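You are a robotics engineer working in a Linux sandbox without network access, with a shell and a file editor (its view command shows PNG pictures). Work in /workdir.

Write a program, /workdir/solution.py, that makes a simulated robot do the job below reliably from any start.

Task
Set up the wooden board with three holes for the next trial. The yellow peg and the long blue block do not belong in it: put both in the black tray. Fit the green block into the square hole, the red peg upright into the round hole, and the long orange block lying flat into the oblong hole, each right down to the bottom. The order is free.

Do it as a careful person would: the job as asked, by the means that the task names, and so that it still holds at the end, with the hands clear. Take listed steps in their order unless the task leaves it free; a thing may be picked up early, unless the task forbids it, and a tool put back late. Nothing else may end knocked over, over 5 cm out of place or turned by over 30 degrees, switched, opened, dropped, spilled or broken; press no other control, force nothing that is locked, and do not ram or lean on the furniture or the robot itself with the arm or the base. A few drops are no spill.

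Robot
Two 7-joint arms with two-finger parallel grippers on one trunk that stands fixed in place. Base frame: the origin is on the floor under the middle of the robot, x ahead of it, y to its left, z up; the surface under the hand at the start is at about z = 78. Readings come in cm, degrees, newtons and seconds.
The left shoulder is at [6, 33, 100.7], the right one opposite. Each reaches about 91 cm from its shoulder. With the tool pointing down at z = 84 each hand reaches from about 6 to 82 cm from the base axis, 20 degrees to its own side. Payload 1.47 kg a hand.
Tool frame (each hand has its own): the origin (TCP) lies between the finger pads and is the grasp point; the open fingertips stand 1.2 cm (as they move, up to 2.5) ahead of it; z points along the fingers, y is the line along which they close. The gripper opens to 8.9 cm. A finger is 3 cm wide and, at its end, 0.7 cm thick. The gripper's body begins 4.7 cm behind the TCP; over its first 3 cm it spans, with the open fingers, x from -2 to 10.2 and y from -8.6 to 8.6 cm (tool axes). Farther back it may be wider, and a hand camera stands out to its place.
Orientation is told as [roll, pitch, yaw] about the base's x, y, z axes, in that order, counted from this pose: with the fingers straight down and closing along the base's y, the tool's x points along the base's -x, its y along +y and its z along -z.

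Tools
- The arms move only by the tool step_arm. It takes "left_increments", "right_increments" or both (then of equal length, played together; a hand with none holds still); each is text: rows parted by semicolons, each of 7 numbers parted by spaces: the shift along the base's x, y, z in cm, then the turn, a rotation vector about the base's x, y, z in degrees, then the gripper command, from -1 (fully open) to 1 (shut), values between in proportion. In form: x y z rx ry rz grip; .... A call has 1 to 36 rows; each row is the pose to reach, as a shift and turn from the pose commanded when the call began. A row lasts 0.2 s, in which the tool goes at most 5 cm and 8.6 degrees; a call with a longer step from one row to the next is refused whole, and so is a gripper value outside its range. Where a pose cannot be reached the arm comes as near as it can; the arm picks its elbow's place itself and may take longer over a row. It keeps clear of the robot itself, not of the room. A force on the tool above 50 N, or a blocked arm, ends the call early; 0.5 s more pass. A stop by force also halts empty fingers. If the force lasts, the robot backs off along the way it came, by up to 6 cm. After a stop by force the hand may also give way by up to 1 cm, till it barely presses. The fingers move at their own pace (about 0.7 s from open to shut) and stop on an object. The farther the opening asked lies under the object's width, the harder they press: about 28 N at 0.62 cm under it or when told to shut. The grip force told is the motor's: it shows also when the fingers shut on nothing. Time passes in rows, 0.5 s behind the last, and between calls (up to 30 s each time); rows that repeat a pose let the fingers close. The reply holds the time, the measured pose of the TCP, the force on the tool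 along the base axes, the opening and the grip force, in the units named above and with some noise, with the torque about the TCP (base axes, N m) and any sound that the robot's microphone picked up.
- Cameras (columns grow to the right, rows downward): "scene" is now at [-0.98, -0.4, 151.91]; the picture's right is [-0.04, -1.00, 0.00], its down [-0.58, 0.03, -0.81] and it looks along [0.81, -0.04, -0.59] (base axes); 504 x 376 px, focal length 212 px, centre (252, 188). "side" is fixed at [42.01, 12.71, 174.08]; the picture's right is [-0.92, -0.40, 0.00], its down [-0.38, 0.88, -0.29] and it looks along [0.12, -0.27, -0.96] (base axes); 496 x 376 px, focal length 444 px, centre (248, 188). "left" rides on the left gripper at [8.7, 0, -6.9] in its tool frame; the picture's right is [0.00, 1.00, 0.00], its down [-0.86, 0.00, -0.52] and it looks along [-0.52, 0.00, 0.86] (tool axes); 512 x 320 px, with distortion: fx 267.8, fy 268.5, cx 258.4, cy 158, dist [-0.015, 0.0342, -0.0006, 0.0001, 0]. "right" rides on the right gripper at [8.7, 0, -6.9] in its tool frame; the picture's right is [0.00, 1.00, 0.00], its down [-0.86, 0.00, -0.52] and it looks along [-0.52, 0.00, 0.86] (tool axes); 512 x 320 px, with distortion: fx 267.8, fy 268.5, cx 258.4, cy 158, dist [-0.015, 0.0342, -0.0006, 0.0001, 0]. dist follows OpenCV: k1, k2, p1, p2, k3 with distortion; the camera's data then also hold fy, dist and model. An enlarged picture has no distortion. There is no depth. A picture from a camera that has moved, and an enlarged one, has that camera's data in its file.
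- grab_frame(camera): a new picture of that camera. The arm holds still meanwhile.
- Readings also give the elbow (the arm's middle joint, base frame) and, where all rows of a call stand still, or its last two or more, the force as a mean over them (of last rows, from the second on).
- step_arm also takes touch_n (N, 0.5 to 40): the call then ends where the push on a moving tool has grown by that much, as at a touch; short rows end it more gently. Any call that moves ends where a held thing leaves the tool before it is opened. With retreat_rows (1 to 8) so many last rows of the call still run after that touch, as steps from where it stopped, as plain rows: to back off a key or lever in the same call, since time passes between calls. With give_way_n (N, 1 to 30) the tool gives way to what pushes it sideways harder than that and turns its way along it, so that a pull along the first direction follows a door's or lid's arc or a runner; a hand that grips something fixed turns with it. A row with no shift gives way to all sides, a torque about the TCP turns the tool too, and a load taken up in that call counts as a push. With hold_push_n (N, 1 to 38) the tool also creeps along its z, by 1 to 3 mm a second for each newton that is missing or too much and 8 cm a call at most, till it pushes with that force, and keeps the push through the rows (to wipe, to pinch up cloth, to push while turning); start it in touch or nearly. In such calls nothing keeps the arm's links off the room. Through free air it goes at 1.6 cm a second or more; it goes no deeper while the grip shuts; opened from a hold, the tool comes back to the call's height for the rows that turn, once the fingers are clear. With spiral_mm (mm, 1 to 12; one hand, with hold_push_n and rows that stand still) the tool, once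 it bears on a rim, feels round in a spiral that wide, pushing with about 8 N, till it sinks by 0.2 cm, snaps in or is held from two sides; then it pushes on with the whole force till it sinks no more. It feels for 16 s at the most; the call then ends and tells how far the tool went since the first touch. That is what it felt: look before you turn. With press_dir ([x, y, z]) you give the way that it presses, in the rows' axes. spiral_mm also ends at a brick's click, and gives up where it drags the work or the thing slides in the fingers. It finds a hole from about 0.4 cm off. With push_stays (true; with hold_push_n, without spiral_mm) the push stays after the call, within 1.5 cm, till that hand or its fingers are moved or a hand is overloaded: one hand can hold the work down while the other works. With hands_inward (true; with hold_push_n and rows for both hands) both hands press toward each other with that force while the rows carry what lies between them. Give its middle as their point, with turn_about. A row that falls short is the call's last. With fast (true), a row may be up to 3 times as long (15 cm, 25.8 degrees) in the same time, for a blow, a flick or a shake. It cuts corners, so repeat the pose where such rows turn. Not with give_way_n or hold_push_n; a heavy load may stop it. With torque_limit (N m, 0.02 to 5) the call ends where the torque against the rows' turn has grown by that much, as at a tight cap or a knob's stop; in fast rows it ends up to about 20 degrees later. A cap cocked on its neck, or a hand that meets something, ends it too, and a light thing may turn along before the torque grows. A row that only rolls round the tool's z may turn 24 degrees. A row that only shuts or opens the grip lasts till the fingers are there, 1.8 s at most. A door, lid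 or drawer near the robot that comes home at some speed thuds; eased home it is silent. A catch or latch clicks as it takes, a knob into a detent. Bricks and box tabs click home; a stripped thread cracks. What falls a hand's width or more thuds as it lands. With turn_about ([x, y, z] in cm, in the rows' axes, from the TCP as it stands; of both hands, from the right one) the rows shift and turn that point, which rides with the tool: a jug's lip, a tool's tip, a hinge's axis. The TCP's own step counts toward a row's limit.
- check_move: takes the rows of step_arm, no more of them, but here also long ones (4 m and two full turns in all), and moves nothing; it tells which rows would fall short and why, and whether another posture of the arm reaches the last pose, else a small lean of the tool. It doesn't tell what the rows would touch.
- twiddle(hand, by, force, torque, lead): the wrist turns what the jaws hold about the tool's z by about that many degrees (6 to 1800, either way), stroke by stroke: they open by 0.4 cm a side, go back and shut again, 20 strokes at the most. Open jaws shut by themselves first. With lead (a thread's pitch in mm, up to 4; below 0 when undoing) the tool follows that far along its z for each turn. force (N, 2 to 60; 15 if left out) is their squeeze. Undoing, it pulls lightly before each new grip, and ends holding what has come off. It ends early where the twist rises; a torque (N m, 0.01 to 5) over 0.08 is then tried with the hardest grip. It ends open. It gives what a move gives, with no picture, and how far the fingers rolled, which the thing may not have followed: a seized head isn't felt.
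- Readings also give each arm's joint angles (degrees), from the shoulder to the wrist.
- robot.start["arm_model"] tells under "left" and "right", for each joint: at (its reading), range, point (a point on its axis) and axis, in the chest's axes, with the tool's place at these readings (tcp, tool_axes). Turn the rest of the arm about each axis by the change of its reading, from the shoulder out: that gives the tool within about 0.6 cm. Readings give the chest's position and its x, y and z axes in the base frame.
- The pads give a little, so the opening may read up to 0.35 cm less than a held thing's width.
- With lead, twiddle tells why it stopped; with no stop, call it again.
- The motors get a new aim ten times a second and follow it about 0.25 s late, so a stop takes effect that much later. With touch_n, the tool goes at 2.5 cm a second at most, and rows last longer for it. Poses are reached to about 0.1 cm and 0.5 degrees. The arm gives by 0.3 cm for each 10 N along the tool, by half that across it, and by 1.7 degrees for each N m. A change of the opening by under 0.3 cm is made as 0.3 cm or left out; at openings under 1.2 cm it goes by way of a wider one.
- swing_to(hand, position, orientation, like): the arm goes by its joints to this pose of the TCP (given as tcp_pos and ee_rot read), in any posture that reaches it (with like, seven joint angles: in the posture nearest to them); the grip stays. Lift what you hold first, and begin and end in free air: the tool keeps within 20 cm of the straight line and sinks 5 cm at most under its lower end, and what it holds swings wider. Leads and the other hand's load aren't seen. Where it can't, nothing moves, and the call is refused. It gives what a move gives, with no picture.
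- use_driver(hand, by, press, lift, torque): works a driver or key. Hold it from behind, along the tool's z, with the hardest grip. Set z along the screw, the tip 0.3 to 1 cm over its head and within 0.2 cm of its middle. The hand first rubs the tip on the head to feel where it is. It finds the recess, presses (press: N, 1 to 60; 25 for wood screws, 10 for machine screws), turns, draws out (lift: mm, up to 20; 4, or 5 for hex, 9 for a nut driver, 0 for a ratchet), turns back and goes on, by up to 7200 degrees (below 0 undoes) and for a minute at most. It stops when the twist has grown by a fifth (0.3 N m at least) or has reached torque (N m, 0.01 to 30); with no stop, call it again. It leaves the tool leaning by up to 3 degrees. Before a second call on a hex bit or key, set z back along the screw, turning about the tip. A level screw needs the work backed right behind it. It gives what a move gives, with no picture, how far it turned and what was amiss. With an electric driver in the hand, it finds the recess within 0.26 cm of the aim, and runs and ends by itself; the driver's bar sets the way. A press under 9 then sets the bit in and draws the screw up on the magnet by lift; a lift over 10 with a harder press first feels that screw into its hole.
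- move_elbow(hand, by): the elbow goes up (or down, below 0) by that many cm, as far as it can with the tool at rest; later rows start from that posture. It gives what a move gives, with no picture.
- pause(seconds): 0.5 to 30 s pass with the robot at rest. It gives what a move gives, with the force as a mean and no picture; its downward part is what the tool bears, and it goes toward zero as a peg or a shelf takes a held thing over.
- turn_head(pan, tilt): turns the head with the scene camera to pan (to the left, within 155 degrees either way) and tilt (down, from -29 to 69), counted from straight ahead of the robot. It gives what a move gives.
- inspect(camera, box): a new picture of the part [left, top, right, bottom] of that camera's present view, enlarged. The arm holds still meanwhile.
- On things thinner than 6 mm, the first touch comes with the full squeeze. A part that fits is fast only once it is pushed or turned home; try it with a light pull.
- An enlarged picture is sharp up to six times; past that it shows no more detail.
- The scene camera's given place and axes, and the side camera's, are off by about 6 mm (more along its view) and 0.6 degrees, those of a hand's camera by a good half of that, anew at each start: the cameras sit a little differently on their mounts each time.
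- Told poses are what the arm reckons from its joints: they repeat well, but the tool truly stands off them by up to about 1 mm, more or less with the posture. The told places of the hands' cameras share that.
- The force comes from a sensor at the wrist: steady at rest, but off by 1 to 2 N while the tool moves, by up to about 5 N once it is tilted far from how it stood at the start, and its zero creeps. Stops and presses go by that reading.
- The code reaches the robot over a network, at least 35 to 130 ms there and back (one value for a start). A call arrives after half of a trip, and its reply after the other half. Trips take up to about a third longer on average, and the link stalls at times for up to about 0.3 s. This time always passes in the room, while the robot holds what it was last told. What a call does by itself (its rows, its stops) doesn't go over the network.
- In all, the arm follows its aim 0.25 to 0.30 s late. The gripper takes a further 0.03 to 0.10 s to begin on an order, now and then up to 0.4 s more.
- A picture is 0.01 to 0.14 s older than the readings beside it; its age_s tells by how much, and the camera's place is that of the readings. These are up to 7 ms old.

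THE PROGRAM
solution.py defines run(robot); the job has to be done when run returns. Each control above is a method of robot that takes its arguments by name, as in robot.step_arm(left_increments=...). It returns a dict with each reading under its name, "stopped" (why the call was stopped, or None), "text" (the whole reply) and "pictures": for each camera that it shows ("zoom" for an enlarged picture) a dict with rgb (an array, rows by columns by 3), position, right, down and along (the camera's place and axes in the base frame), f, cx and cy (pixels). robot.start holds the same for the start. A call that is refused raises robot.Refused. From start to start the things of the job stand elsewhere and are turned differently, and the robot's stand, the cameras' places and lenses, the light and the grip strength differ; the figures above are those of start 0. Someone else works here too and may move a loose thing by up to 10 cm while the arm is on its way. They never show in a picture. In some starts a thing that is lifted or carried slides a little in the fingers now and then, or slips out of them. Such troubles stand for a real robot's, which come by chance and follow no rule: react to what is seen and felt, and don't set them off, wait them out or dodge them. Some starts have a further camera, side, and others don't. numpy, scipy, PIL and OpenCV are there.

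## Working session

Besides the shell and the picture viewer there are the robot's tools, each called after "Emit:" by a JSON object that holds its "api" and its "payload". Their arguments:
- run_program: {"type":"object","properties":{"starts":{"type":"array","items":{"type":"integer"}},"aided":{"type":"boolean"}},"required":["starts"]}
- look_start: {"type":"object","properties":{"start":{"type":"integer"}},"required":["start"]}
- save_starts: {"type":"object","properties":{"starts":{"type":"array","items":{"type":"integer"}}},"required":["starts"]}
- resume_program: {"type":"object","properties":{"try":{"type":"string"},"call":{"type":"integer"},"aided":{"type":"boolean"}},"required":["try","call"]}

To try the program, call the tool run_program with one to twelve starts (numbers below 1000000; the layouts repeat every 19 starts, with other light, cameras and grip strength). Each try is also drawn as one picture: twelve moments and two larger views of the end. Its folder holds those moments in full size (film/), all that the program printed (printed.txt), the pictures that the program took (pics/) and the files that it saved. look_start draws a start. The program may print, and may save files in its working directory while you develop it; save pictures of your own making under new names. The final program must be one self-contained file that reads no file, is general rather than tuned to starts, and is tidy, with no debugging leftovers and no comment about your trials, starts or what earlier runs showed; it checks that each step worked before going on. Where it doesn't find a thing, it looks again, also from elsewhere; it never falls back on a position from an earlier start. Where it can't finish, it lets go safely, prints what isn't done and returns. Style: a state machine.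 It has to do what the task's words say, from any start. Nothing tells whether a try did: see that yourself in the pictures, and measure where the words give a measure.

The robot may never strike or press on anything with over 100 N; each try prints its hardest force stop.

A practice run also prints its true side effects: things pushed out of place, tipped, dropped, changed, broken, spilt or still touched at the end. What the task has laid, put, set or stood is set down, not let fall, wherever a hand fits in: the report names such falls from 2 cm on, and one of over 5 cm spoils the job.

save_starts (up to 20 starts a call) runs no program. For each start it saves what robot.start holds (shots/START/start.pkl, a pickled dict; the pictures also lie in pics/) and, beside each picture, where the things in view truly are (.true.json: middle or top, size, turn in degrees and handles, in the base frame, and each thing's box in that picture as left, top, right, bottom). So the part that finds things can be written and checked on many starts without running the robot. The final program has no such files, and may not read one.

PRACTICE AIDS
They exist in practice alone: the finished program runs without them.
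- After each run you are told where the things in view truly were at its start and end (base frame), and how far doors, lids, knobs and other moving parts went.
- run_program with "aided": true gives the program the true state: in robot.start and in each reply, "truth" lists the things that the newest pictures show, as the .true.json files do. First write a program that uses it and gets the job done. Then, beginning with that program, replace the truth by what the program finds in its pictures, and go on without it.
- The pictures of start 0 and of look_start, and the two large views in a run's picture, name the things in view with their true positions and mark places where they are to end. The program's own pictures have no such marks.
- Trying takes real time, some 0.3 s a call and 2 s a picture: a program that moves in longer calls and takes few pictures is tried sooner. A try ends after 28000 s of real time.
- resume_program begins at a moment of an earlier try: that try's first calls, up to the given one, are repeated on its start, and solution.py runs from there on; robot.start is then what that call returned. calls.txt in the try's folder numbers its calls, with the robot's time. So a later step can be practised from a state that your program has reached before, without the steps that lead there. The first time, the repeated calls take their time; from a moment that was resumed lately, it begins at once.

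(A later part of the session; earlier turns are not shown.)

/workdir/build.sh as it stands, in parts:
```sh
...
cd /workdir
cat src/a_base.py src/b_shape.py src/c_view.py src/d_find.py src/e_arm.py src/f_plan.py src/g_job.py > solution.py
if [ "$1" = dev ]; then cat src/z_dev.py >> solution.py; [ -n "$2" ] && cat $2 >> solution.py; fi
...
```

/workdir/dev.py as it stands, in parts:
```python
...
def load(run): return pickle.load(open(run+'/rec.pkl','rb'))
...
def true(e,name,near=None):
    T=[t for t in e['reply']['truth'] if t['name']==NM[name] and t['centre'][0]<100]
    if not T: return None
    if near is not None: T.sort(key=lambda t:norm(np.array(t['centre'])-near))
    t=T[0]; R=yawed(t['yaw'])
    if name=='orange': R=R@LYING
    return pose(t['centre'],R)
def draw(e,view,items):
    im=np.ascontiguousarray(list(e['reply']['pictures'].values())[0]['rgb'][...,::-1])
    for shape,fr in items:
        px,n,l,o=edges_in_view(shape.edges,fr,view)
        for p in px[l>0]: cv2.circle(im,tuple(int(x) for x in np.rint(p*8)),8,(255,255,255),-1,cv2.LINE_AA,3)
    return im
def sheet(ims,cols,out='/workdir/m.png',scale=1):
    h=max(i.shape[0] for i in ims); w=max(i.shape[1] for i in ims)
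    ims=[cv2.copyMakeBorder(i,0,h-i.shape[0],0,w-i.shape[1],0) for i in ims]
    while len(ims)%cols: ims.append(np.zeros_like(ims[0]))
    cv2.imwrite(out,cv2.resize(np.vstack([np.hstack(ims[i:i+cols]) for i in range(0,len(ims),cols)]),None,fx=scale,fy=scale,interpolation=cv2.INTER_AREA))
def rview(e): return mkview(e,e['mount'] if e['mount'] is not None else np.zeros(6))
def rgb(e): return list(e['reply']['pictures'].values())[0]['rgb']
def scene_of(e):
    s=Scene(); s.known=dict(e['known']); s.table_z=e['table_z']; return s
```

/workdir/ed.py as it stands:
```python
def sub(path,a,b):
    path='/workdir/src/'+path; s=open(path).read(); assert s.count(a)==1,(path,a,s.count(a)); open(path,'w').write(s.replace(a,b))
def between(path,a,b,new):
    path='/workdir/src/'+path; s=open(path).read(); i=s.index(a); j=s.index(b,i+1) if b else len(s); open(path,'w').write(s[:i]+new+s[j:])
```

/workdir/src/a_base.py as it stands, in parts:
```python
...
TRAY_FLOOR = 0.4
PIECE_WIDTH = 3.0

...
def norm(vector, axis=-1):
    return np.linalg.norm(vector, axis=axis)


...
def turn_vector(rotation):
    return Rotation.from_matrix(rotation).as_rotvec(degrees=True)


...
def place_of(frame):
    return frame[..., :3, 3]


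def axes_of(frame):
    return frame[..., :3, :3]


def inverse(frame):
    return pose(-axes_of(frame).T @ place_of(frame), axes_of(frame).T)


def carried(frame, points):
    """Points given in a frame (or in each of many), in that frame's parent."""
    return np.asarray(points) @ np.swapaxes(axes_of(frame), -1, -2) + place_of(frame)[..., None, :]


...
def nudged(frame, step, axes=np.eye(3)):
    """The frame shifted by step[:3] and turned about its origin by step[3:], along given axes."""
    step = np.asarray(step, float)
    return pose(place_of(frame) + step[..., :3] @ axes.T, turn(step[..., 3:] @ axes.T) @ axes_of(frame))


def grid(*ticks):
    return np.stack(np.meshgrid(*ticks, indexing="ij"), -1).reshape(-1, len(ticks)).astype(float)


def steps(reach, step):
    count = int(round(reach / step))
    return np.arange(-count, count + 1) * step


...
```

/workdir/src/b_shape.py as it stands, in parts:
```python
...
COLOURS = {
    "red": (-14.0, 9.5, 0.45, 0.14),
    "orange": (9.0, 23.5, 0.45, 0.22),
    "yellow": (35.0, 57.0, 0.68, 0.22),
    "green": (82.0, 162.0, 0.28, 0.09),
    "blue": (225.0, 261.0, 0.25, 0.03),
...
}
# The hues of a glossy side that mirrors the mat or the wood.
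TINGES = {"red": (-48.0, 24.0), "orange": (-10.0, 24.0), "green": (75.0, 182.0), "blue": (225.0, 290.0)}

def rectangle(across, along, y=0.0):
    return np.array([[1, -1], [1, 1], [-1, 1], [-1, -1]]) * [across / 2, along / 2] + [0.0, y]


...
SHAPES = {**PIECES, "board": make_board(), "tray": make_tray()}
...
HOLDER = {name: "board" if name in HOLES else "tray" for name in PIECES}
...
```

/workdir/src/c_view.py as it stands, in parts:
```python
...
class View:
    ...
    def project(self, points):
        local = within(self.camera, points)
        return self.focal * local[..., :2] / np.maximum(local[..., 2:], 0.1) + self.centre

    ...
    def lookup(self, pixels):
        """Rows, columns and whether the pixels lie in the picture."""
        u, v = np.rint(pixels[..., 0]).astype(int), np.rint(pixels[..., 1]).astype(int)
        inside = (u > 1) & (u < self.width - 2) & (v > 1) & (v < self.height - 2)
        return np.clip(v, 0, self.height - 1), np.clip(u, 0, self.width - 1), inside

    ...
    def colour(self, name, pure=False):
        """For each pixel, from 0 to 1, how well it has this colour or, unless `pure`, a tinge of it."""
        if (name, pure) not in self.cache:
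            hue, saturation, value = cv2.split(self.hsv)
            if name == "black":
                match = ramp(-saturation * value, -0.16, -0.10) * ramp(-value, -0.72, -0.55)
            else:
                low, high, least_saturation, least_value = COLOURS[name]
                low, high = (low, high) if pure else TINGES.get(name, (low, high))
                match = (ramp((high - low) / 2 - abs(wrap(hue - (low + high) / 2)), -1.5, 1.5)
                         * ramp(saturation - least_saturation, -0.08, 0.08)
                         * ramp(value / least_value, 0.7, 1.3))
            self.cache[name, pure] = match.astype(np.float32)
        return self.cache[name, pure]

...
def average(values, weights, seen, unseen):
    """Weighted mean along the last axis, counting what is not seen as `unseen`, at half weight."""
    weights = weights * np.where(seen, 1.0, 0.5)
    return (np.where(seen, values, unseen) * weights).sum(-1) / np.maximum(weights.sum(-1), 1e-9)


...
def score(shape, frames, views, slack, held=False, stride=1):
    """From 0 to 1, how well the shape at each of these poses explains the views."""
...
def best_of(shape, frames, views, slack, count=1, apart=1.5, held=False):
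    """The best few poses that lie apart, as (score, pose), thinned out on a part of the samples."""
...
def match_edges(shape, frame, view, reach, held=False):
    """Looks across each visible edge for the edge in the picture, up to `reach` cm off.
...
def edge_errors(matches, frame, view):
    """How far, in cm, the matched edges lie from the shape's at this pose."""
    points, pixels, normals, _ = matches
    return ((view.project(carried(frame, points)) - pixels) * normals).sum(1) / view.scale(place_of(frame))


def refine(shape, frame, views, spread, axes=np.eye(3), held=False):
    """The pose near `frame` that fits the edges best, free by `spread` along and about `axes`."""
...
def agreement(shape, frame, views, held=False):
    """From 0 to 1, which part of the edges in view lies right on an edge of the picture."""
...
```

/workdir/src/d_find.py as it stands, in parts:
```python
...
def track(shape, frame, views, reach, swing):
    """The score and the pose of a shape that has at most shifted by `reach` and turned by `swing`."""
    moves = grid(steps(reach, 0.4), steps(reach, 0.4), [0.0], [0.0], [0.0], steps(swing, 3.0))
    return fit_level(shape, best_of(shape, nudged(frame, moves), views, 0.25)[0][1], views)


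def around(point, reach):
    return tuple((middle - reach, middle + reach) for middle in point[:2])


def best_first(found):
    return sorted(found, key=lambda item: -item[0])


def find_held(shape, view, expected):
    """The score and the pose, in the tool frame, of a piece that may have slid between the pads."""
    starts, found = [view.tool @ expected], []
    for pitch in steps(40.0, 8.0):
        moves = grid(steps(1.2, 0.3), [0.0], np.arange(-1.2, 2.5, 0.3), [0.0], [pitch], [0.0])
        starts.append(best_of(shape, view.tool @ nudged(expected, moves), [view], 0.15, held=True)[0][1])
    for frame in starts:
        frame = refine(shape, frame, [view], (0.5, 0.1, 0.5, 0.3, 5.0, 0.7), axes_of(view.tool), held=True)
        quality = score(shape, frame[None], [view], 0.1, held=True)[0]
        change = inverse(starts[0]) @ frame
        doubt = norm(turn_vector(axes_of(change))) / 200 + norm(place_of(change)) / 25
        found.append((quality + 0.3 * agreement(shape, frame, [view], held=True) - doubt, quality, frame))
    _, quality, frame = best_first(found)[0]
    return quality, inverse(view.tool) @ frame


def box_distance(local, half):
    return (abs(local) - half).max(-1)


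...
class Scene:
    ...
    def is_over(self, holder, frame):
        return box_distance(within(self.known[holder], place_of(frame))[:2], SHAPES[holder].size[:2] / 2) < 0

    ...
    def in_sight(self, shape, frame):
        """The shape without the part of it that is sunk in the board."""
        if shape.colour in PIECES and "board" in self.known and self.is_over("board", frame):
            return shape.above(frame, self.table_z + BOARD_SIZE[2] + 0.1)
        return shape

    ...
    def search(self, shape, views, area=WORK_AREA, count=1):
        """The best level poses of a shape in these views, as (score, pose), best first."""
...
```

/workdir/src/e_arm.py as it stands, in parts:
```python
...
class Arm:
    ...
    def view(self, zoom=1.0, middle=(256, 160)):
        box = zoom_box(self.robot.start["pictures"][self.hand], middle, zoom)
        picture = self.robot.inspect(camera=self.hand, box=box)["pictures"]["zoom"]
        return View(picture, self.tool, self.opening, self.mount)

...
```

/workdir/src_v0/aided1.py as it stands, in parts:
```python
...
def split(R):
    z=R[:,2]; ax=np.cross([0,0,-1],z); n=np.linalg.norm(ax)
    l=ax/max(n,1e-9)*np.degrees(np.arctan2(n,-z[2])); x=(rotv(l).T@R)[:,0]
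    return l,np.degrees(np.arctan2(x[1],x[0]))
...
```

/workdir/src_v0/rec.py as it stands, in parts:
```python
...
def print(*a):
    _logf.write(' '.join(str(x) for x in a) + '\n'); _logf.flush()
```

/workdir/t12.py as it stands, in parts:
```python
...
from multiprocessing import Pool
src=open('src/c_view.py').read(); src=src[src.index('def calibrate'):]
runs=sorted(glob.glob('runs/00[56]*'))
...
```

View /workdir/runs/007_start37/film.png

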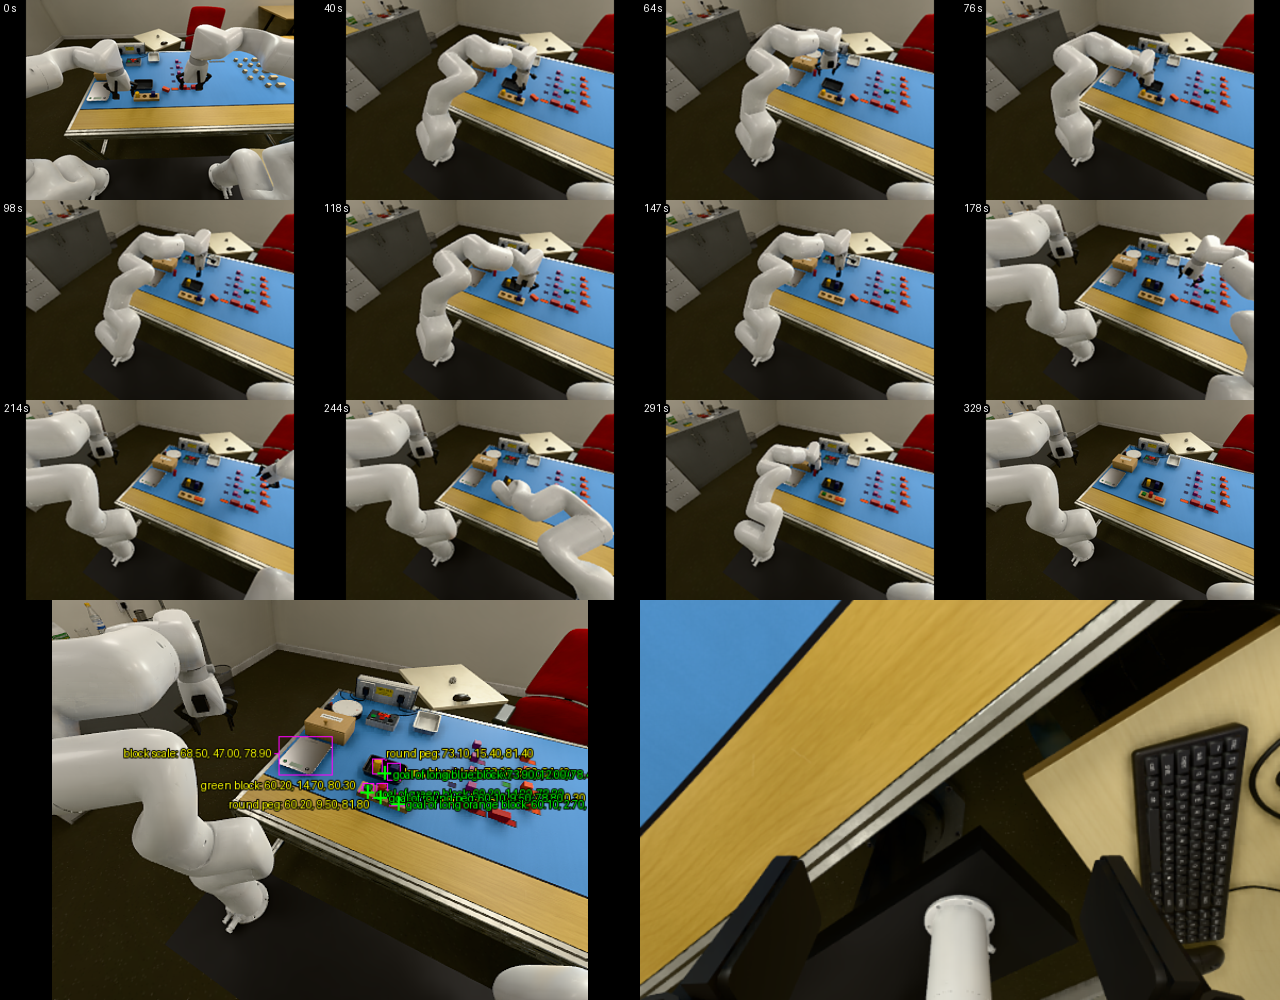

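```bash
cd /workdir && cat dev.py recm.py t9.py; sed -n 8,40p runs/007_start15/log.txt | cut -c1-220
```

```text
import sys,pickle,glob,time,json
import numpy as np
exec(''.join(open(f'/workdir/src/{n}.py').read() for n in ['a_base','b_shape','c_view','d_find','e_arm','f_plan','g_job']))
np.set_printoptions(precision=2,suppress=True,linewidth=220)
TOOL0=np.diag([-1.,1,-1])
def load(run): return pickle.load(open(run+'/rec.pkl','rb'))
def mkview(e,mount=np.zeros(6)):
    h=e['args']['camera']; pic=list(e['reply']['pictures'].values())[0]
    if h=='scene': return View(pic)
    st=e['state']; T=pose(st[h+'_tcp_pos'],Rotation.from_euler('xyz',st[h+'_ee_rot'],degrees=True).as_matrix()@TOOL0)
    return View(pic,T,st[h+'_grip_width'],mount)
NM={'blue':'long blue block','green':'green block','orange':'long orange block','board':'fitting board','tray':'sorting tray','red':'round peg','yellow':'round peg'}
def true(e,name,near=None):
    T=[t for t in e['reply']['truth'] if t['name']==NM[name] and t['centre'][0]<100]
    if not T: return None
    if near is not None: T.sort(key=lambda t:norm(np.array(t['centre'])-near))
    t=T[0]; R=yawed(t['yaw'])
    if name=='orange': R=R@LYING
    return pose(t['centre'],R)
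def draw(e,view,items):
    im=np.ascontiguousarray(list(e['reply']['pictures'].values())[0]['rgb'][...,::-1])
    for shape,fr in items:
        px,n,l,o=edges_in_view(shape.edges,fr,view)
        for p in px[l>0]: cv2.circle(im,tuple(int(x) for x in np.rint(p*8)),8,(255,255,255),-1,cv2.LINE_AA,3)
    return im
def sheet(ims,cols,out='/workdir/m.png',scale=1):
    h=max(i.shape[0] for i in ims); w=max(i.shape[1] for i in ims)
    ims=[cv2.copyMakeBorder(i,0,h-i.shape[0],0,w-i.shape[1],0) for i in ims]
    while len(ims)%cols: ims.append(np.zeros_like(ims[0]))
    cv2.imwrite(out,cv2.resize(np.vstack([np.hstack(ims[i:i+cols]) for i in range(0,len(ims),cols)]),None,fx=scale,fy=scale,interpolation=cv2.INTER_AREA))
def rview(e): return mkview(e,e['mount'] if e['mount'] is not None else np.zeros(6))
def rgb(e): return list(e['reply']['pictures'].values())[0]['rgb']
def scene_of(e):
    s=Scene(); s.known=dict(e['known']); s.table_z=e['table_z']; return s
import pickle,cv2,numpy as np,sys
run,out,cols,scale=sys.argv[1],sys.argv[2],int(sys.argv[3]),float(sys.argv[4])
L=pickle.load(open(run+'/rec.pkl','rb'))
idx=eval(sys.argv[5]) if len(sys.argv)>5 else range(len(L))
ims=[]
for k in idx:
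    e=L[k]; p=list(e['reply']['pictures'].values())[0]
    i=cv2.resize(p['rgb'][...,::-1],None,fx=scale,fy=scale,interpolation=cv2.INTER_AREA)
    cv2.putText(i,f"{k} {e['tag']}",(3,12),0,0.45,(255,255,255),1); ims.append(i)
h=max(i.shape[0] for i in ims); w=max(i.shape[1] for i in ims)
ims=[cv2.copyMakeBorder(i,0,h-i.shape[0],0,w-i.shape[1],0) for i in ims]
while len(ims)%cols: ims.append(np.zeros_like(ims[0]))
cv2.imwrite(out,np.vstack([np.hstack(ims[i:i+cols]) for i in range(0,len(ims),cols)]))
from dev import *
from multiprocessing import Pool
def job(run):
    L=load(run); out=[run]
    for k,e in enumerate(L):
        t=e['tag'].split()
        if t[0]!='align': continue
        v=rview(e); name=t[1]; sh=SHAPES[name]; T=true(e,name,place_of(v.tool)+v.tool[:3,2]*3)
        s,g=find_held(sh,v,e['grip']); f=v.tool@g; ray=unit(place_of(f)-place_of(v.camera)); err=place_of(f)-place_of(T)
        tl=[x['tilt'] for x in e['reply']['truth'] if x.get('centre')==list(place_of(T))]
        out.append(f"  {k:2d} {e['args']['camera'][0]} {name:6s} {s:.2f} ag {agreement(sh,f,[v],True):.2f} err(tool) {err@axes_of(v.tool)} ray {err@ray:5.2f} turn {turn_vector(axes_of(g)@axes_of(e['grip']).T)[1]:5.1f} true tilt {tl} slid {place_of(g)-place_of(e['grip'])} mount {e['mount'][:3]} tz {e['table_z']-78:.2f}")
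    return '\n'.join(out)
if __name__=='__main__':
    for r in Pool(2).map(job,sorted(glob.glob(sys.argv[1]))): print(r)
    lead tray [70.    4.12 79.6 ] yaw 163.8 zz 1.00 []
    cpu 31.39
[12s #8 p3] calibrate board left 
    find board 0.80 [49.87  0.16 79.3 ] yaw -179.6 zz 1.00 | err [-0.13  0.06  0.  ] dyaw 0.4 tilt 0
    calibrate [-0.22  0.    0.02 -0.07  0.    0.16] misfit 0.025 [0.83 0.75 0.93 0.72]
    board [50.08  0.08 79.36] yaw -179.9 zz 1.00 | err [ 0.08 -0.02  0.06] dyaw 0.1 tilt 0
[57s #22 p8] check tray left 
    find tray 0.90 [69.16  3.77 79.66] yaw 164.5 zz 1.00 | err [ 0.06 -0.03  0.06] dyaw 0.5 tilt 0
    find yellow None
    find blue None
    done []
[65s #28 p10] locate yellow left 
    find yellow 0.61 [50.06  6.87 81.86] yaw 0.0 zz 1.00 | err [ 0.06 -0.03  0.06] dyaw 0.0 tilt 0
    done []
[72s #34 p12] grasp yellow left 
    plan_grasp 1.10 tray pitch 0 twist 1 stretch 44.5 grip [0.   0.   2.79]
    track 0.54 shift [-0.09  0.07  0.  ] [49.97  6.93 81.86] yaw 147.0 zz 1.00 | err [-0.03  0.03  0.06] dyaw -33.0 tilt 0
[88s #42 p13] carry yellow left tray
    hover tray at [65.35  3.75 88.36] goal [65.42  3.77 84.25] pitch 0 twist -4 stretch 59.2 w 2.97
[91s #43 p13] align yellow left 
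    find_held 0.39 slid [ 0.04  0.01 -0.03] [ 0.03  0.86 -0.01] [65.38  3.73 85.6 ] yaw 149.0 zz 1.00 | err [-0.02  0.03  0.1 ] dyaw -30.0 tilt 0
    agreement_both_ways 0.13 shift [-0.05  0.09  0.  ] [69.11  3.86 79.66] yaw 165.1 zz 1.00 | err [0.01 0.06 0.06] dyaw 1.1 tilt 0
[91s #44 p14] refind yellow left 
    find tray 0.72 [69.15  3.78 79.66] yaw 164.5 zz 1.00 | err [ 0.05 -0.02  0.06] dyaw 0.5 tilt 0
    hover tray at [65.9   5.72 88.37] goal [65.95  5.72 84.22] pitch -1 twist 39 stretch 59.1 w 2.97
[105s #50 p16] align yellow left 
    find_held 0.39 slid [-0.05 -0.01 -0.02] [-0.03 -0.01  0.01] [65.86  5.71 85.63] yaw -165.4 zz 1.00 | err [-0.04  0.01  0.13] dyaw -29.4 tilt 1
    agreement_both_ways 0.23 shift [ 0.1  -0.09  0.  ] [69.25  3.69 79.66] yaw 163.7 zz 1.00 | err [ 0.15 -0.11  0.06] dyaw -0.3 tilt 0
[107s #52 p17] lower yellow left tray
    stop#53 stopped in row 19 (left hand): the force on the to [66.03, 5.71, 84.37] [-0.1, 0.0, 0.4]
    shortfall 0.17 xy [ 0.04 -0.01]
[112s #53 p17] release yellow left 
[115s #56 p17] check tray left 
```

```bash
cd /workdir && cat > t13.py <<'E'
from dev import *
ims=[]
for run,ks in (('007_start37',[36,37,38]),('007_start15',[10,12,13]),('007_start11',[12,13,16]),('007_start17',[13,]),('007_start5',[13,])):
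    L=load('runs/'+run)
    for k in ks:
        e=L[k]; v=rview(e); name=e['tag'].split()[1]; items=[]
        if e['tag'].startswith('align'):
            s,g=find_held(SHAPES[name],v,e['grip']); items=[(SHAPES[name],v.tool@g),(SHAPES[HOLDER[name]],e['known'][HOLDER[name]])]
        im=draw(e,v,items); cv2.putText(im,f"{run[4:]} {k} {e['tag']}",(3,14),0,.5,(255,255,255),1); ims.append(im)
sheet(ims,3)
E
python t13.py
```

```text
(no output)
```

View /workdir/m.png

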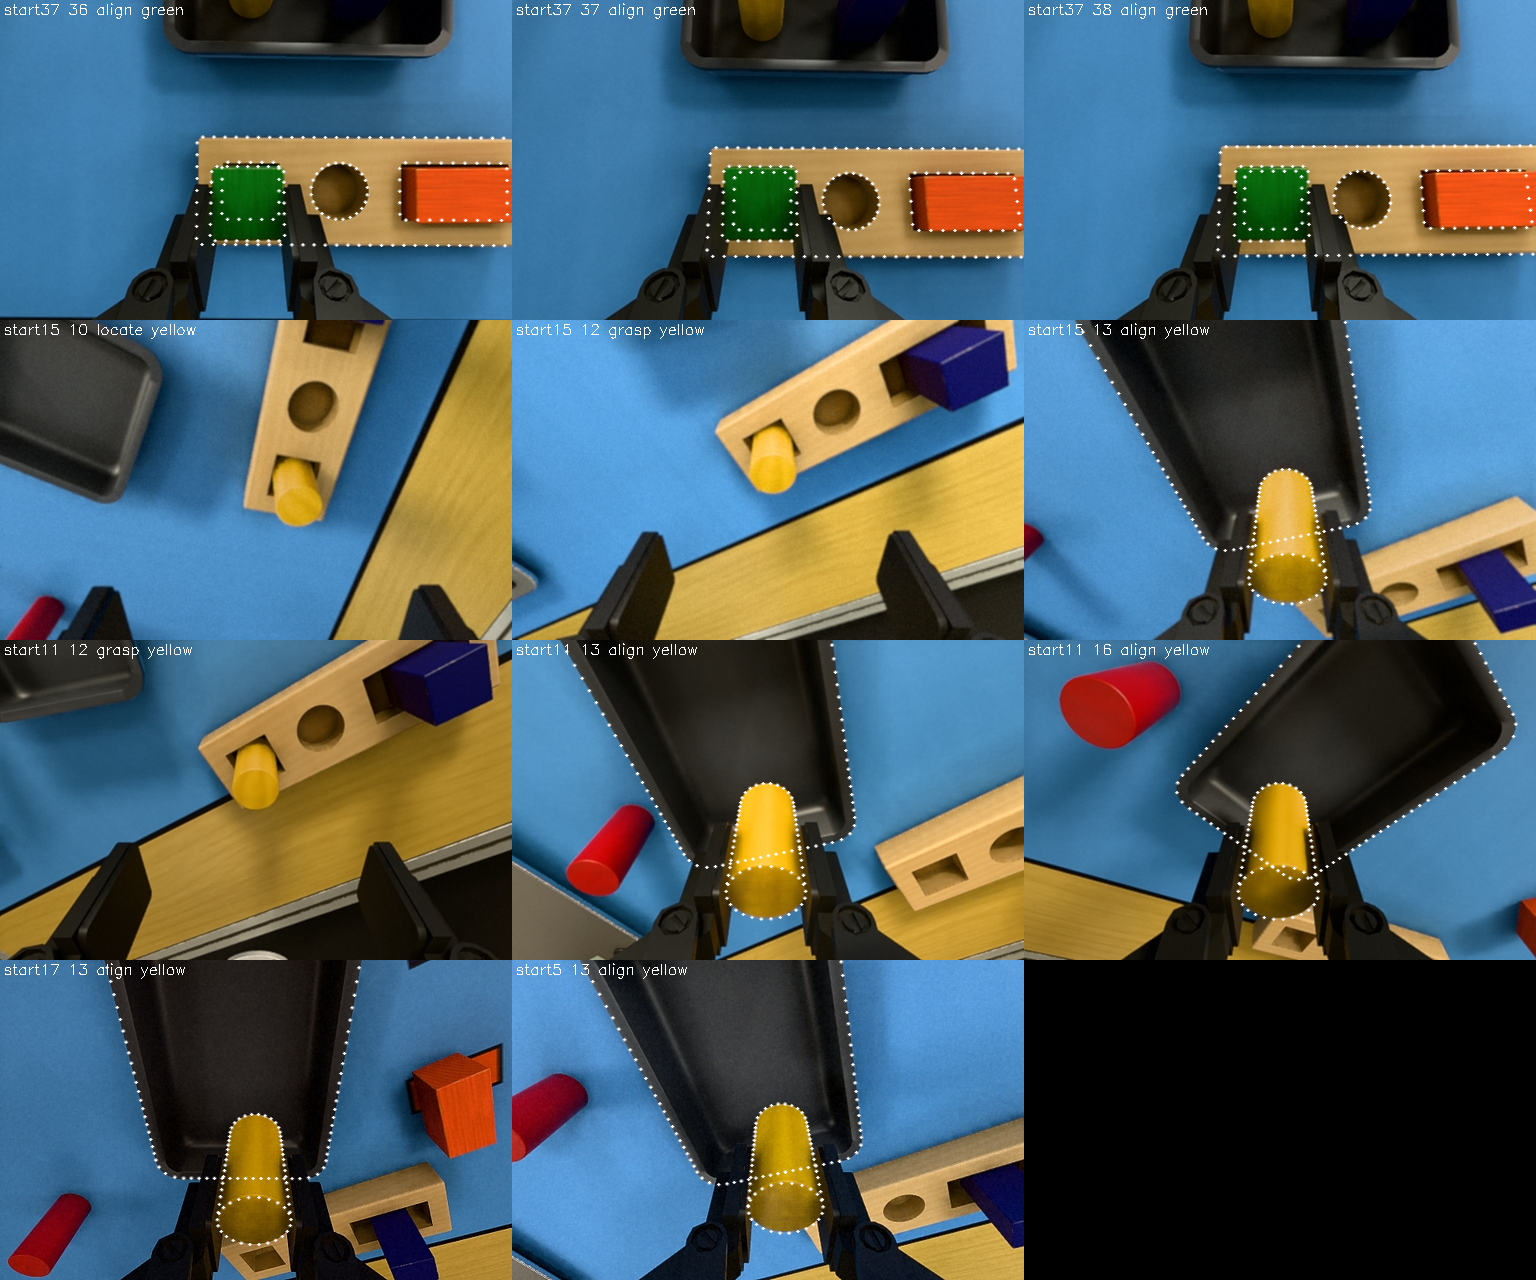

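```bash
cd /workdir && cat > t14.py <<'E'
from dev import *
L=load('runs/007_start37'); ims=[]
for k in (36,37,38):
    e=L[k]; v=rview(e); sh=SHAPES['green']
    exp=L[36]['grip']
    im=rgb(e)[150:260,190:310,::-1]; im=np.clip(im.astype(float)*1.5,0,255).astype(np.uint8)
    ims.append(cv2.resize(im,None,fx=4,fy=4,interpolation=cv2.INTER_CUBIC))
    for pitch in range(-12,13,3):
        fr=v.tool@nudged(exp,[0,0,0,0,pitch,0])
        fr=refine(sh,fr,[v],(0.5,0.1,0.5,0.3,0.0,0.7),axes_of(v.tool),held=True)
        m=match_edges(sh,fr,v,0.15,True); er=edge_errors(m,fr,v)
        print(k,pitch,'q %.3f ag %.3f rms %.3f'%(score(sh,fr[None],[v],.1,held=True)[0],agreement(sh,fr,[v],True),np.sqrt(np.average(er**2,weights=m[3]))),len(er),place_of(inverse(v.tool)@fr)-place_of(exp))
sheet(ims,3)
for run,k in (('007_start15',13),('007_start11',13),('007_start17',13),('007_start15',12),('007_start15',10)):
    e=load('runs/'+run)[k]; v=rview(e); T=true(e,'yellow',np.array([55,8,83])); 
    fr=v.tool@e['grip'] if k==13 else T
    sk=SHAPES['yellow'].skin; P=carried(fr,sk[:,:3]); vis=((place_of(v.camera)-P)*(sk[:,3:]@axes_of(fr).T)).sum(1)>2
    vis&=P[:,2]>80.8
    a,b,_=v.lookup(v.project(P[vis])); print(run,k,np.percentile(v.hsv[a,b],[5,25,50,75,95],axis=0).T)
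    sk=SHAPES['board'].skin; a,b,i=v.lookup(v.project(carried(e['known']['board'],sk[:,:3])));  print('  wood',np.percentile(v.hsv[a[i],b[i]],[25,50,75],axis=0).T.ravel())
E
python t14.py
```

```text
36 -12 q 0.890 ag 0.705 rms 0.055 28 [-0.18  0.03 -0.14]
36 -9 q 0.883 ag 0.714 rms 0.046 28 [-0.17  0.03 -0.06]
36 -6 q 0.888 ag 0.719 rms 0.048 28 [-0.1   0.02 -0.04]
36 -3 q 0.897 ag 0.715 rms 0.047 28 [-0.05  0.03 -0.01]
36 0 q 0.889 ag 0.714 rms 0.042 49 [-0.06  0.03  0.07]
36 3 q 0.852 ag 0.583 rms 0.055 49 [0.02 0.04 0.07]
36 6 q 0.784 ag 0.679 rms 0.040 49 [-0.03  0.04  0.16]
36 9 q 0.708 ag 0.518 rms 0.054 49 [-0.13  0.04  0.27]
36 12 q 0.645 ag 0.456 rms 0.042 49 [-0.04  0.03  0.25]
37 -12 q 0.879 ag 0.675 rms 0.059 28 [-0.14  0.   -0.23]
37 -9 q 0.886 ag 0.671 rms 0.053 28 [-0.11  0.01 -0.17]
37 -6 q 0.879 ag 0.665 rms 0.051 28 [-0.06  0.01 -0.13]
37 -3 q 0.877 ag 0.654 rms 0.048 28 [-0.01  0.01 -0.1 ]
37 0 q 0.872 ag 0.672 rms 0.047 49 [-0.04  0.   -0.01]
37 3 q 0.767 ag 0.598 rms 0.066 49 [-0.08  0.01  0.08]
37 6 q 0.689 ag 0.431 rms 0.054 49 [-0.01  0.02  0.09]
37 9 q 0.551 ag 0.391 rms 0.050 49 [0.07 0.02 0.07]
37 12 q 0.477 ag 0.425 rms 0.036 49 [0.02 0.01 0.14]
38 -12 q 0.891 ag 0.679 rms 0.054 28 [-0.07  0.02 -0.2 ]
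38 -9 q 0.892 ag 0.679 rms 0.053 28 [-0.04  0.03 -0.14]
38 -6 q 0.894 ag 0.673 rms 0.051 28 [ 0.    0.03 -0.09]
38 -3 q 0.886 ag 0.656 rms 0.052 28 [ 0.06  0.03 -0.06]
38 0 q 0.891 ag 0.680 rms 0.046 49 [0.03 0.03 0.02]
38 3 q 0.781 ag 0.638 rms 0.064 49 [-0.02  0.03  0.13]
38 6 q 0.701 ag 0.460 rms 0.048 49 [0.02 0.03 0.15]
38 9 q 0.594 ag 0.420 rms 0.048 49 [0.09 0.03 0.14]
38 12 q 0.493 ag 0.434 rms 0.038 49 [0.1  0.03 0.16]
007_start15 13 [[39.11 41.38 42.63 44.15 45.11]
 [ 0.55  0.73  0.78  0.97  1.  ]
 [ 0.44  0.63  0.87  0.92  0.94]]
  wood [37.32 37.78 46.05  0.49  0.51  0.53  0.26  0.63  0.85]
007_start11 13 [[42.39 43.12 43.6  44.05 44.44]
 [ 0.76  0.84  0.93  0.97  1.  ]
 [ 0.43  0.63  0.93  1.    1.  ]]
  wood [35.81 35.83 35.98  0.56  0.56  0.57  0.88  0.88  0.89]
007_start17 13 [[37.94 42.21 42.93 43.5  44.07]
 [ 0.84  0.98  0.99  1.    1.  ]
 [ 0.18  0.37  0.56  0.69  0.71]]
  wood [34.22 34.65 40.54  0.56  0.6   0.7   0.13  0.53  0.66]
007_start15 12 [[41.23 41.72 42.39 43.76 44.91]
 [ 0.61  0.71  0.81  0.86  0.93]
 [ 0.83  0.91  0.97  0.99  1.  ]]
  wood [37.06 37.49 39.58  0.52  0.53  0.62  0.86  0.92  0.94]
007_start15 10 [[39.86 41.11 42.82 43.96 44.87]
 [ 0.63  0.73  0.86  0.93  0.98]
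 [ 0.57  0.77  0.82  0.87  0.9 ]]
  wood [36.8  37.44 37.89  0.51  0.52  0.54  0.8   0.82  0.82]
```

View /workdir/m.png

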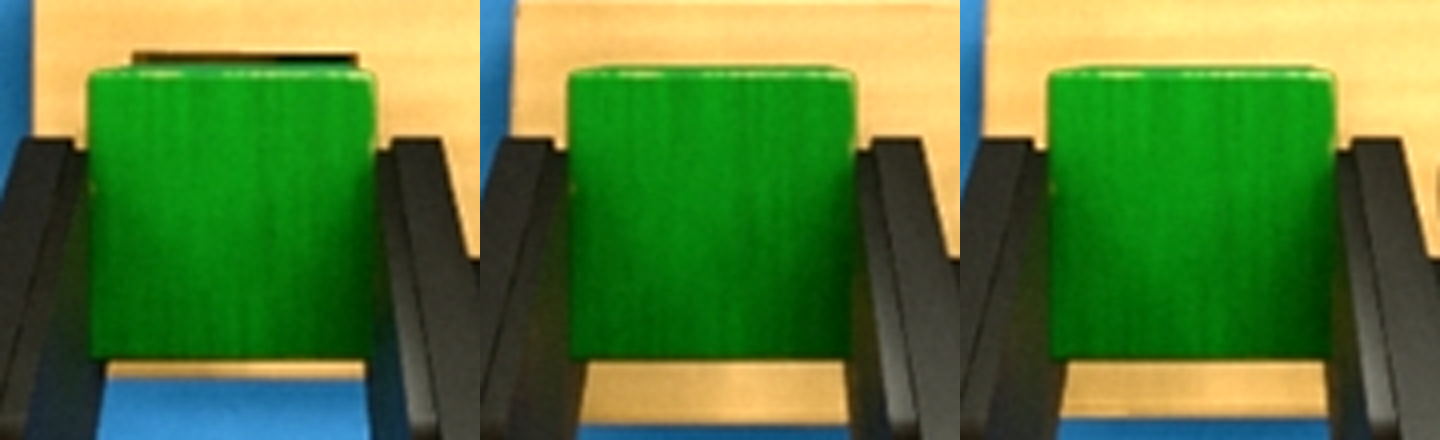

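```bash
cd /workdir && cat > t15.py <<'E'
from dev import *
for run in sorted(glob.glob('runs/00[567]*')):
    L=load(run); last={}; out=[]
    for k,e in enumerate(L):
        for t in e['reply'].get('truth') or []:
            if 'centre' not in t or t['name'] not in ('long blue block','green block','long orange block','fitting board','sorting tray'): continue
            c=np.array(t['centre']); n=t['name']
            if c[0]>95: continue
            if n in last and norm(c-last[n])>0.4 and not (e['tag'].split()[0] in('align','refind') or (e['tag'].startswith('check') and 'block' in n)): out.append((k,e['tag'],n,(c-last[n]).round(1)))
            last[n]=c
    print(run,out)
E
python t15.py; grep -h "slid" runs/004*/printed.txt | head -0; ls runs/004_start7
```

```text
runs/005_start0 []
runs/005_start10 []
runs/005_start18 []
runs/005_start7 []
runs/006_start1 []
runs/006_start12 []
runs/006_start13 []
runs/006_start14 []
runs/006_start2 []
runs/006_start3 []
runs/006_start4 []
runs/006_start8 []
runs/007_start11 []
runs/007_start15 []
runs/007_start16 []
runs/007_start17 []
runs/007_start26 []
runs/007_start29 []
runs/007_start37 [(39, 'check board', 'fitting board', array([ 0.1, -0.5,  0. ]))]
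runs/007_start5 []
runs/007_start6 []
runs/007_start9 []
calls.txt
film
film.png
log.txt
pics
printed.txt
rec.pkl
solution.py
```

```bash
cd /workdir && cp -r src src_v1 && cat > e1.py <<'E'
from ed import *
sub('a_base.py','PIECE_WIDTH = 3.0','PIECE_WIDTH = 3.0')
between('b_shape.py','# The hues of a glossy side','\n\ndef rectangle','''# The same for a glossy side that mirrors the mat, the wood or a lamp.
TINGES = {
    "red": (-48.0, 24.0, 0.45, 0.14),
    "orange": (-10.0, 24.0, 0.45, 0.22),
    "yellow": (36.0, 57.0, 0.58, 0.22),
    "green": (75.0, 182.0, 0.28, 0.09),
    "blue": (225.0, 290.0, 0.25, 0.03),
}
''')
sub('c_view.py','''                low, high, least_saturation, least_value = COLOURS[name]
                low, high = (low, high) if pure else TINGES.get(name, (low, high))
''','''                low, high, least_saturation, least_value = (COLOURS if pure else {**COLOURS, **TINGES})[name]
''')
between('d_find.py','def find_held','\n\ndef box_distance','''def find_held(shape, view, expected):
    """The score and the pose, in the tool frame, of a piece that may have slid between the pads."""
    unmoved = view.tool @ expected
    starts, found = [(unmoved, 0.5), (unmoved, 5.0)], []
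    for pitch in steps(40.0, 8.0):
        moves = grid(steps(1.2, 0.3), [0.0], np.arange(-1.2, 2.5, 0.3), [0.0], [pitch], [0.0])
        starts.append((best_of(shape, view.tool @ nudged(expected, moves), [view], 0.15, held=True)[0][1], 5.0))
    for frame, swing in starts:
        frame = refine(shape, frame, [view], (0.5, 0.1, 0.5, 0.3, swing, 0.7), axes_of(view.tool), held=True)
        quality = score(shape, frame[None], [view], 0.1, held=True)[0]
        change = inverse(unmoved) @ frame
        doubt = norm(turn_vector(axes_of(change))) / 200 + norm(place_of(change)) / 25
        found.append((quality + 0.3 * agreement(shape, frame, [view], held=True) - doubt, quality, frame))
    _, quality, frame = best_first(found)[0]
    return quality, inverse(view.tool) @ frame
''')
E
cat > t16.py <<'E'
# yellow scores at the truth, and false yellow on the emptied board
from dev import *
from multiprocessing import Pool
def job(run):
    L=load(run); out=[]; sh=SHAPES['yellow']; fp=[]; k=0
    for k,e in enumerate(L):
        t=e['tag'].split(); sc=scene_of(e)
        if k+1<len(L) and L[k+1]['tag']==e['tag'] and L[k-1]['tag']!=e['tag'] and t[0] in('locate','check'):
            vs=[rview(e),rview(L[k+1])]
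            if t[1]=='yellow' or t[1]=='tray':
                r=sc.search(sh,vs,around(place_of(sc.known[t[1]]),10))
                out.append(r[0][0] if r else 0)
            if t[1]=='board':
                r=sc.search(sh,vs,around(place_of(sc.known['board']),12)); 
                r=[x for x in r if not sc.is_over('tray',x[1])]; fp.append(r[0][0] if r else 0)
        if t==['align','yellow']: out.append(find_held(sh,rview(e),e['grip'])[0])
        if t==['grasp','yellow']: p=sc.known['yellow']; out.append(track(sc.in_sight(sh,p),p,[rview(e)],1.2,6)[0])
    return f'{run} {np.array(out)} fp {np.array(fp)}'
if __name__=='__main__':
    for r in Pool(2).map(job,sum((sorted(glob.glob('runs/'+g)) for g in sys.argv[1:]),[])): print(r)
E
nproc; time python t16.py '007*' '005*'; python e1.py; time python t16.py '007*' '005*'
```

```text
2
runs/007_start11 [0.   0.62 0.55 0.8  0.58 0.87 0.86 0.86] fp [0.1  0.09 0.1 ]
runs/007_start15 [0.   0.61 0.47 0.39 0.39 0.68 0.77 0.77] fp [0.1  0.12 0.03]
runs/007_start16 [0.   0.79 0.77 0.85 0.85 0.82 0.82] fp [0.13 0.14 0.07]
runs/007_start17 [0.   0.83 0.82 0.7  0.74 0.9  0.9  0.9 ] fp [0.18 0.16 0.16]
runs/007_start26 [0.   0.83 0.82 0.85 0.87 0.86 0.85] fp [0.02 0.01 0.  ]
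runs/007_start29 [0.   0.82 0.88 0.7  0.92 0.92 0.9 ] fp [0.08 0.06 0.12]
runs/007_start37 [0.   0.83 0.86 0.82 0.89 0.87 0.9 ] fp [0.12 0.12 0.12]
runs/007_start5 [0.   0.81 0.83 0.83 0.68 0.93 0.93 0.92] fp [0.02 0.03 0.01]
runs/007_start6 [0.   0.84 0.84 0.67 0.87 0.88 0.85] fp [0.09 0.09 0.06]
runs/007_start9 [0.   0.82 0.81 0.84 0.85 0.85 0.83] fp [0.11 0.13 0.08]
runs/005_start0 [0.   0.78 0.78 0.7  0.82 0.86 0.88] fp [0.03 0.01 0.01]
runs/005_start10 [0.   0.83 0.85 0.77 0.91 0.91 0.89] fp [0.18 0.18 0.14]
runs/005_start18 [0.   0.86 0.86 0.65 0.89 0.88 0.87] fp [0.11 0.1  0.14 0.14]
runs/005_start7 [0.   0.8  0.78 0.81 0.87 0.88 0.86] fp [0.1  0.06 0.  ]
runs/007_start11 [0.   0.56 0.53 0.8  0.58 0.87 0.86 0.86] fp [0.11 0.1  0.12]
runs/007_start15 [0.   0.7  0.68 0.56 0.62 0.78 0.83 0.81] fp [0.21 0.22 0.14]
runs/007_start16 [0.   0.77 0.76 0.84 0.85 0.82 0.83] fp [0.19 0.19 0.18]
runs/007_start17 [0.   0.83 0.82 0.7  0.74 0.9  0.9  0.9 ] fp [0.19 0.18 0.21]
runs/007_start26 [0.   0.84 0.82 0.85 0.87 0.87 0.85] fp [0.02 0.02 0.  ]
runs/007_start29 [0.   0.78 0.85 0.7  0.94 0.92 0.9 ] fp [0.18 0.19 0.17]
runs/007_start37 [0.   0.79 0.78 0.81 0.89 0.87 0.9 ] fp [0.18 0.18 0.2 ]
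runs/007_start5 [0.   0.84 0.84 0.84 0.68 0.93 0.93 0.92] fp [0.06 0.11 0.16]
runs/007_start6 [0.   0.83 0.84 0.68 0.87 0.88 0.85] fp [0.18 0.18 0.2 ]
runs/007_start9 [0.   0.79 0.8  0.84 0.85 0.85 0.83] fp [0.14 0.18 0.19]
runs/005_start0 [0.   0.76 0.77 0.7  0.82 0.86 0.88] fp [0.01 0.02 0.03]
runs/005_start10 [0.   0.84 0.86 0.76 0.91 0.91 0.89] fp [0.2  0.16 0.15]
runs/005_start18 [0.   0.86 0.86 0.66 0.89 0.88 0.87] fp [0.16 0.16 0.2  0.18]
runs/005_start7 [0.   0.79 0.76 0.8  0.87 0.88 0.86] fp [0.12 0.08 0.02]
real	1m56.292s
user	3m23.066s
sys	0m7.208s

real	2m7.921s
user	3m44.752s
sys	0m8.461s
```

```bash
cd /workdir && python lg.py '005*' '006*'; grep -n -B12 -A25 "lost\|Slip" runs/005_start*/log.txt | cut -c1-230 | head -90; grep -il "left the tool" runs/*/*.txt
```

```text
005_start0 |Yl y.79 p8/2.8 s-0.03 |Br b.76 p8/2.8 s-0.10 |Or o.68 p0/2.2 s0.46 |Gr g.70 p16/2.6 s0.30 |Rr **red=None |Rl r.60 p0/2.8 s-0.08 |Rl **red=None **SURVEY@#189 |Rr **red=None |Rr **red=None |Rr **red=None **SURVEY@#212 |Rr **red=None |Rr **red=None |Rr **red=None **SURVEY@#241 |Rr **red=None |Rr **red=None |Rr **red=None |Rr **red=None |Rr **red=None |Rr **red=None |Rl **red=None |Rl **red=None |Rr **red=None |Rr r.48 |Rr **red=None |Rr r.41 END 580
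005_start10 |Yr y.83 p8/2.8 s-0.12 |Br b.44 p16/2.7 s-0.17 |Or o.87 p0/2.2 s0.30 |Gr g.74 p16/2.6 s0.27 |Rl r.63 p8/2.8 s-0.04 |Rr **red=None **SURVEY@#183 |Rr **red=None |Rr **red=None |Rr r.35 END 375
005_start18 |Yl y.86 p8/2.8 s0.01 |Bl b.65 p8/2.8 s-0.20 |Or o.80 p0/2.2 s0.51 |Gr g.74 p32/2.9 s0.59 |Rl r.47 p16/2.7 t.53 slid(-0.8,0.1,-10) s1.21 |Rl r.49 |Rl r.57 p-15/1.4 t.35 **give_way moved |Rl r.60 p-15/1.4 t.34 **give_way moved |Rl r.58 p-15/1.4 t.35 s0.57 r.38 END 406
005_start7 |Yl y.82 p8/2.8 s0.14 |Br b.65 p0/2.8 s-0.08 |Or o.80 p0/2.2 s0.46 |Gr g.78 p24/2.9 s0.41 |Rl r.57 p8/2.8 h.55 slid(-0.3,0.7,1) s-0.14 |Rl **red=None **SURVEY@#184 |Rl **red=None |Rr **red=None |Rr **red=None **SURVEY@#209 |Rr **red=None |Rl **red=None |Rr **red=None **SURVEY@#240 |Rr **red=None |Rr **red=None |Rl **red=None |Rr **red=None |Rr **red=None |Rl **red=None |Rl **red=None |Rl **red=None |Rr **red=None |Rr **red=None |Rr r.42 |Rl **red=None |Rl **red=None |Rl **red=None |Rr **red=None |Rr **red=None |Rr **red=None |Rl **red=None |Rl **red=None **SURVEY@#369 END 612
006_start1 |Yl y.81 p0/2.8 a.45 s0.04 |Bl b.85 p0/2.8 s-0.00 |Or o.83 p0/2.2 s0.65 |Gr g.88 p0/2.2 s0.57 |Rl r.73 p0/2.8 s0.05 END 295
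006_start12 |Yr y.75 p0/2.8 h.56 a.51 s0.10 |Br b.77 p0/2.8 a.51 s0.08 |Or o.86 p0/2.2 s0.48 |Gr g.85 p0/2.2 s0.17 |Rr r.64 p16/2.7 s1.59 s-0.05 END 283
006_start13 |Yr y.77 p0/2.8 a.47 s0.06 |Br b.73 p0/2.8 s-0.01 |Or o.70 p0/2.2 s0.55 |Gr g.83 p8/2.2 s0.79 |Rl r.70 p0/2.8 s0.05 END 303
006_start14 |Yl y.73 p0/2.8 s0.09 |Bl b.88 p16/2.7 s-0.14 |Ol o.85 p0/2.2 s1.51 s0.33 |Gr g.85 p0/2.2 s0.73 |Rl r.67 p0/2.8 s0.08 END 324
006_start2 |Yl y.68 p0/2.8 a.00 **REFIND@#44 s0.01 |Bl b.86 p8/2.8 s0.07 |Or o.84 p0/2.2 s0.61 |Gr g.82 p0/2.2 s0.53 |Rl r.72 p0/2.8 s0.03 END 313
006_start3 |Yl y.68 p0/2.8 a.52 s0.08 |Bl b.80 p0/2.8 a.54 s-0.00 |Or o.87 p0/2.2 s0.60 |Gr g.83 p8/2.2 s0.74 |Rl r.71 p0/2.8 s0.04 END 296
006_start4 |Yl y.78 p0/2.8 s0.32 |Bl b.86 p0/2.8 a.49 s-0.04 |Or o.73 p0/2.2 s0.76 |Gr g.87 p0/2.2 s0.51 |Rl r.79 p0/2.8 s0.06 END 304
006_start8 |Yl y.71 p0/2.8 a.54 s0.06 |Bl b.84 p0/2.8 a.51 s0.02 |Or o.87 p0/2.2 s0.56 |Gr g.90 p0/2.2 s0.55 |Rl r.73 p0/2.8 s0.04 END 301
runs/004_start10/log.txt
```

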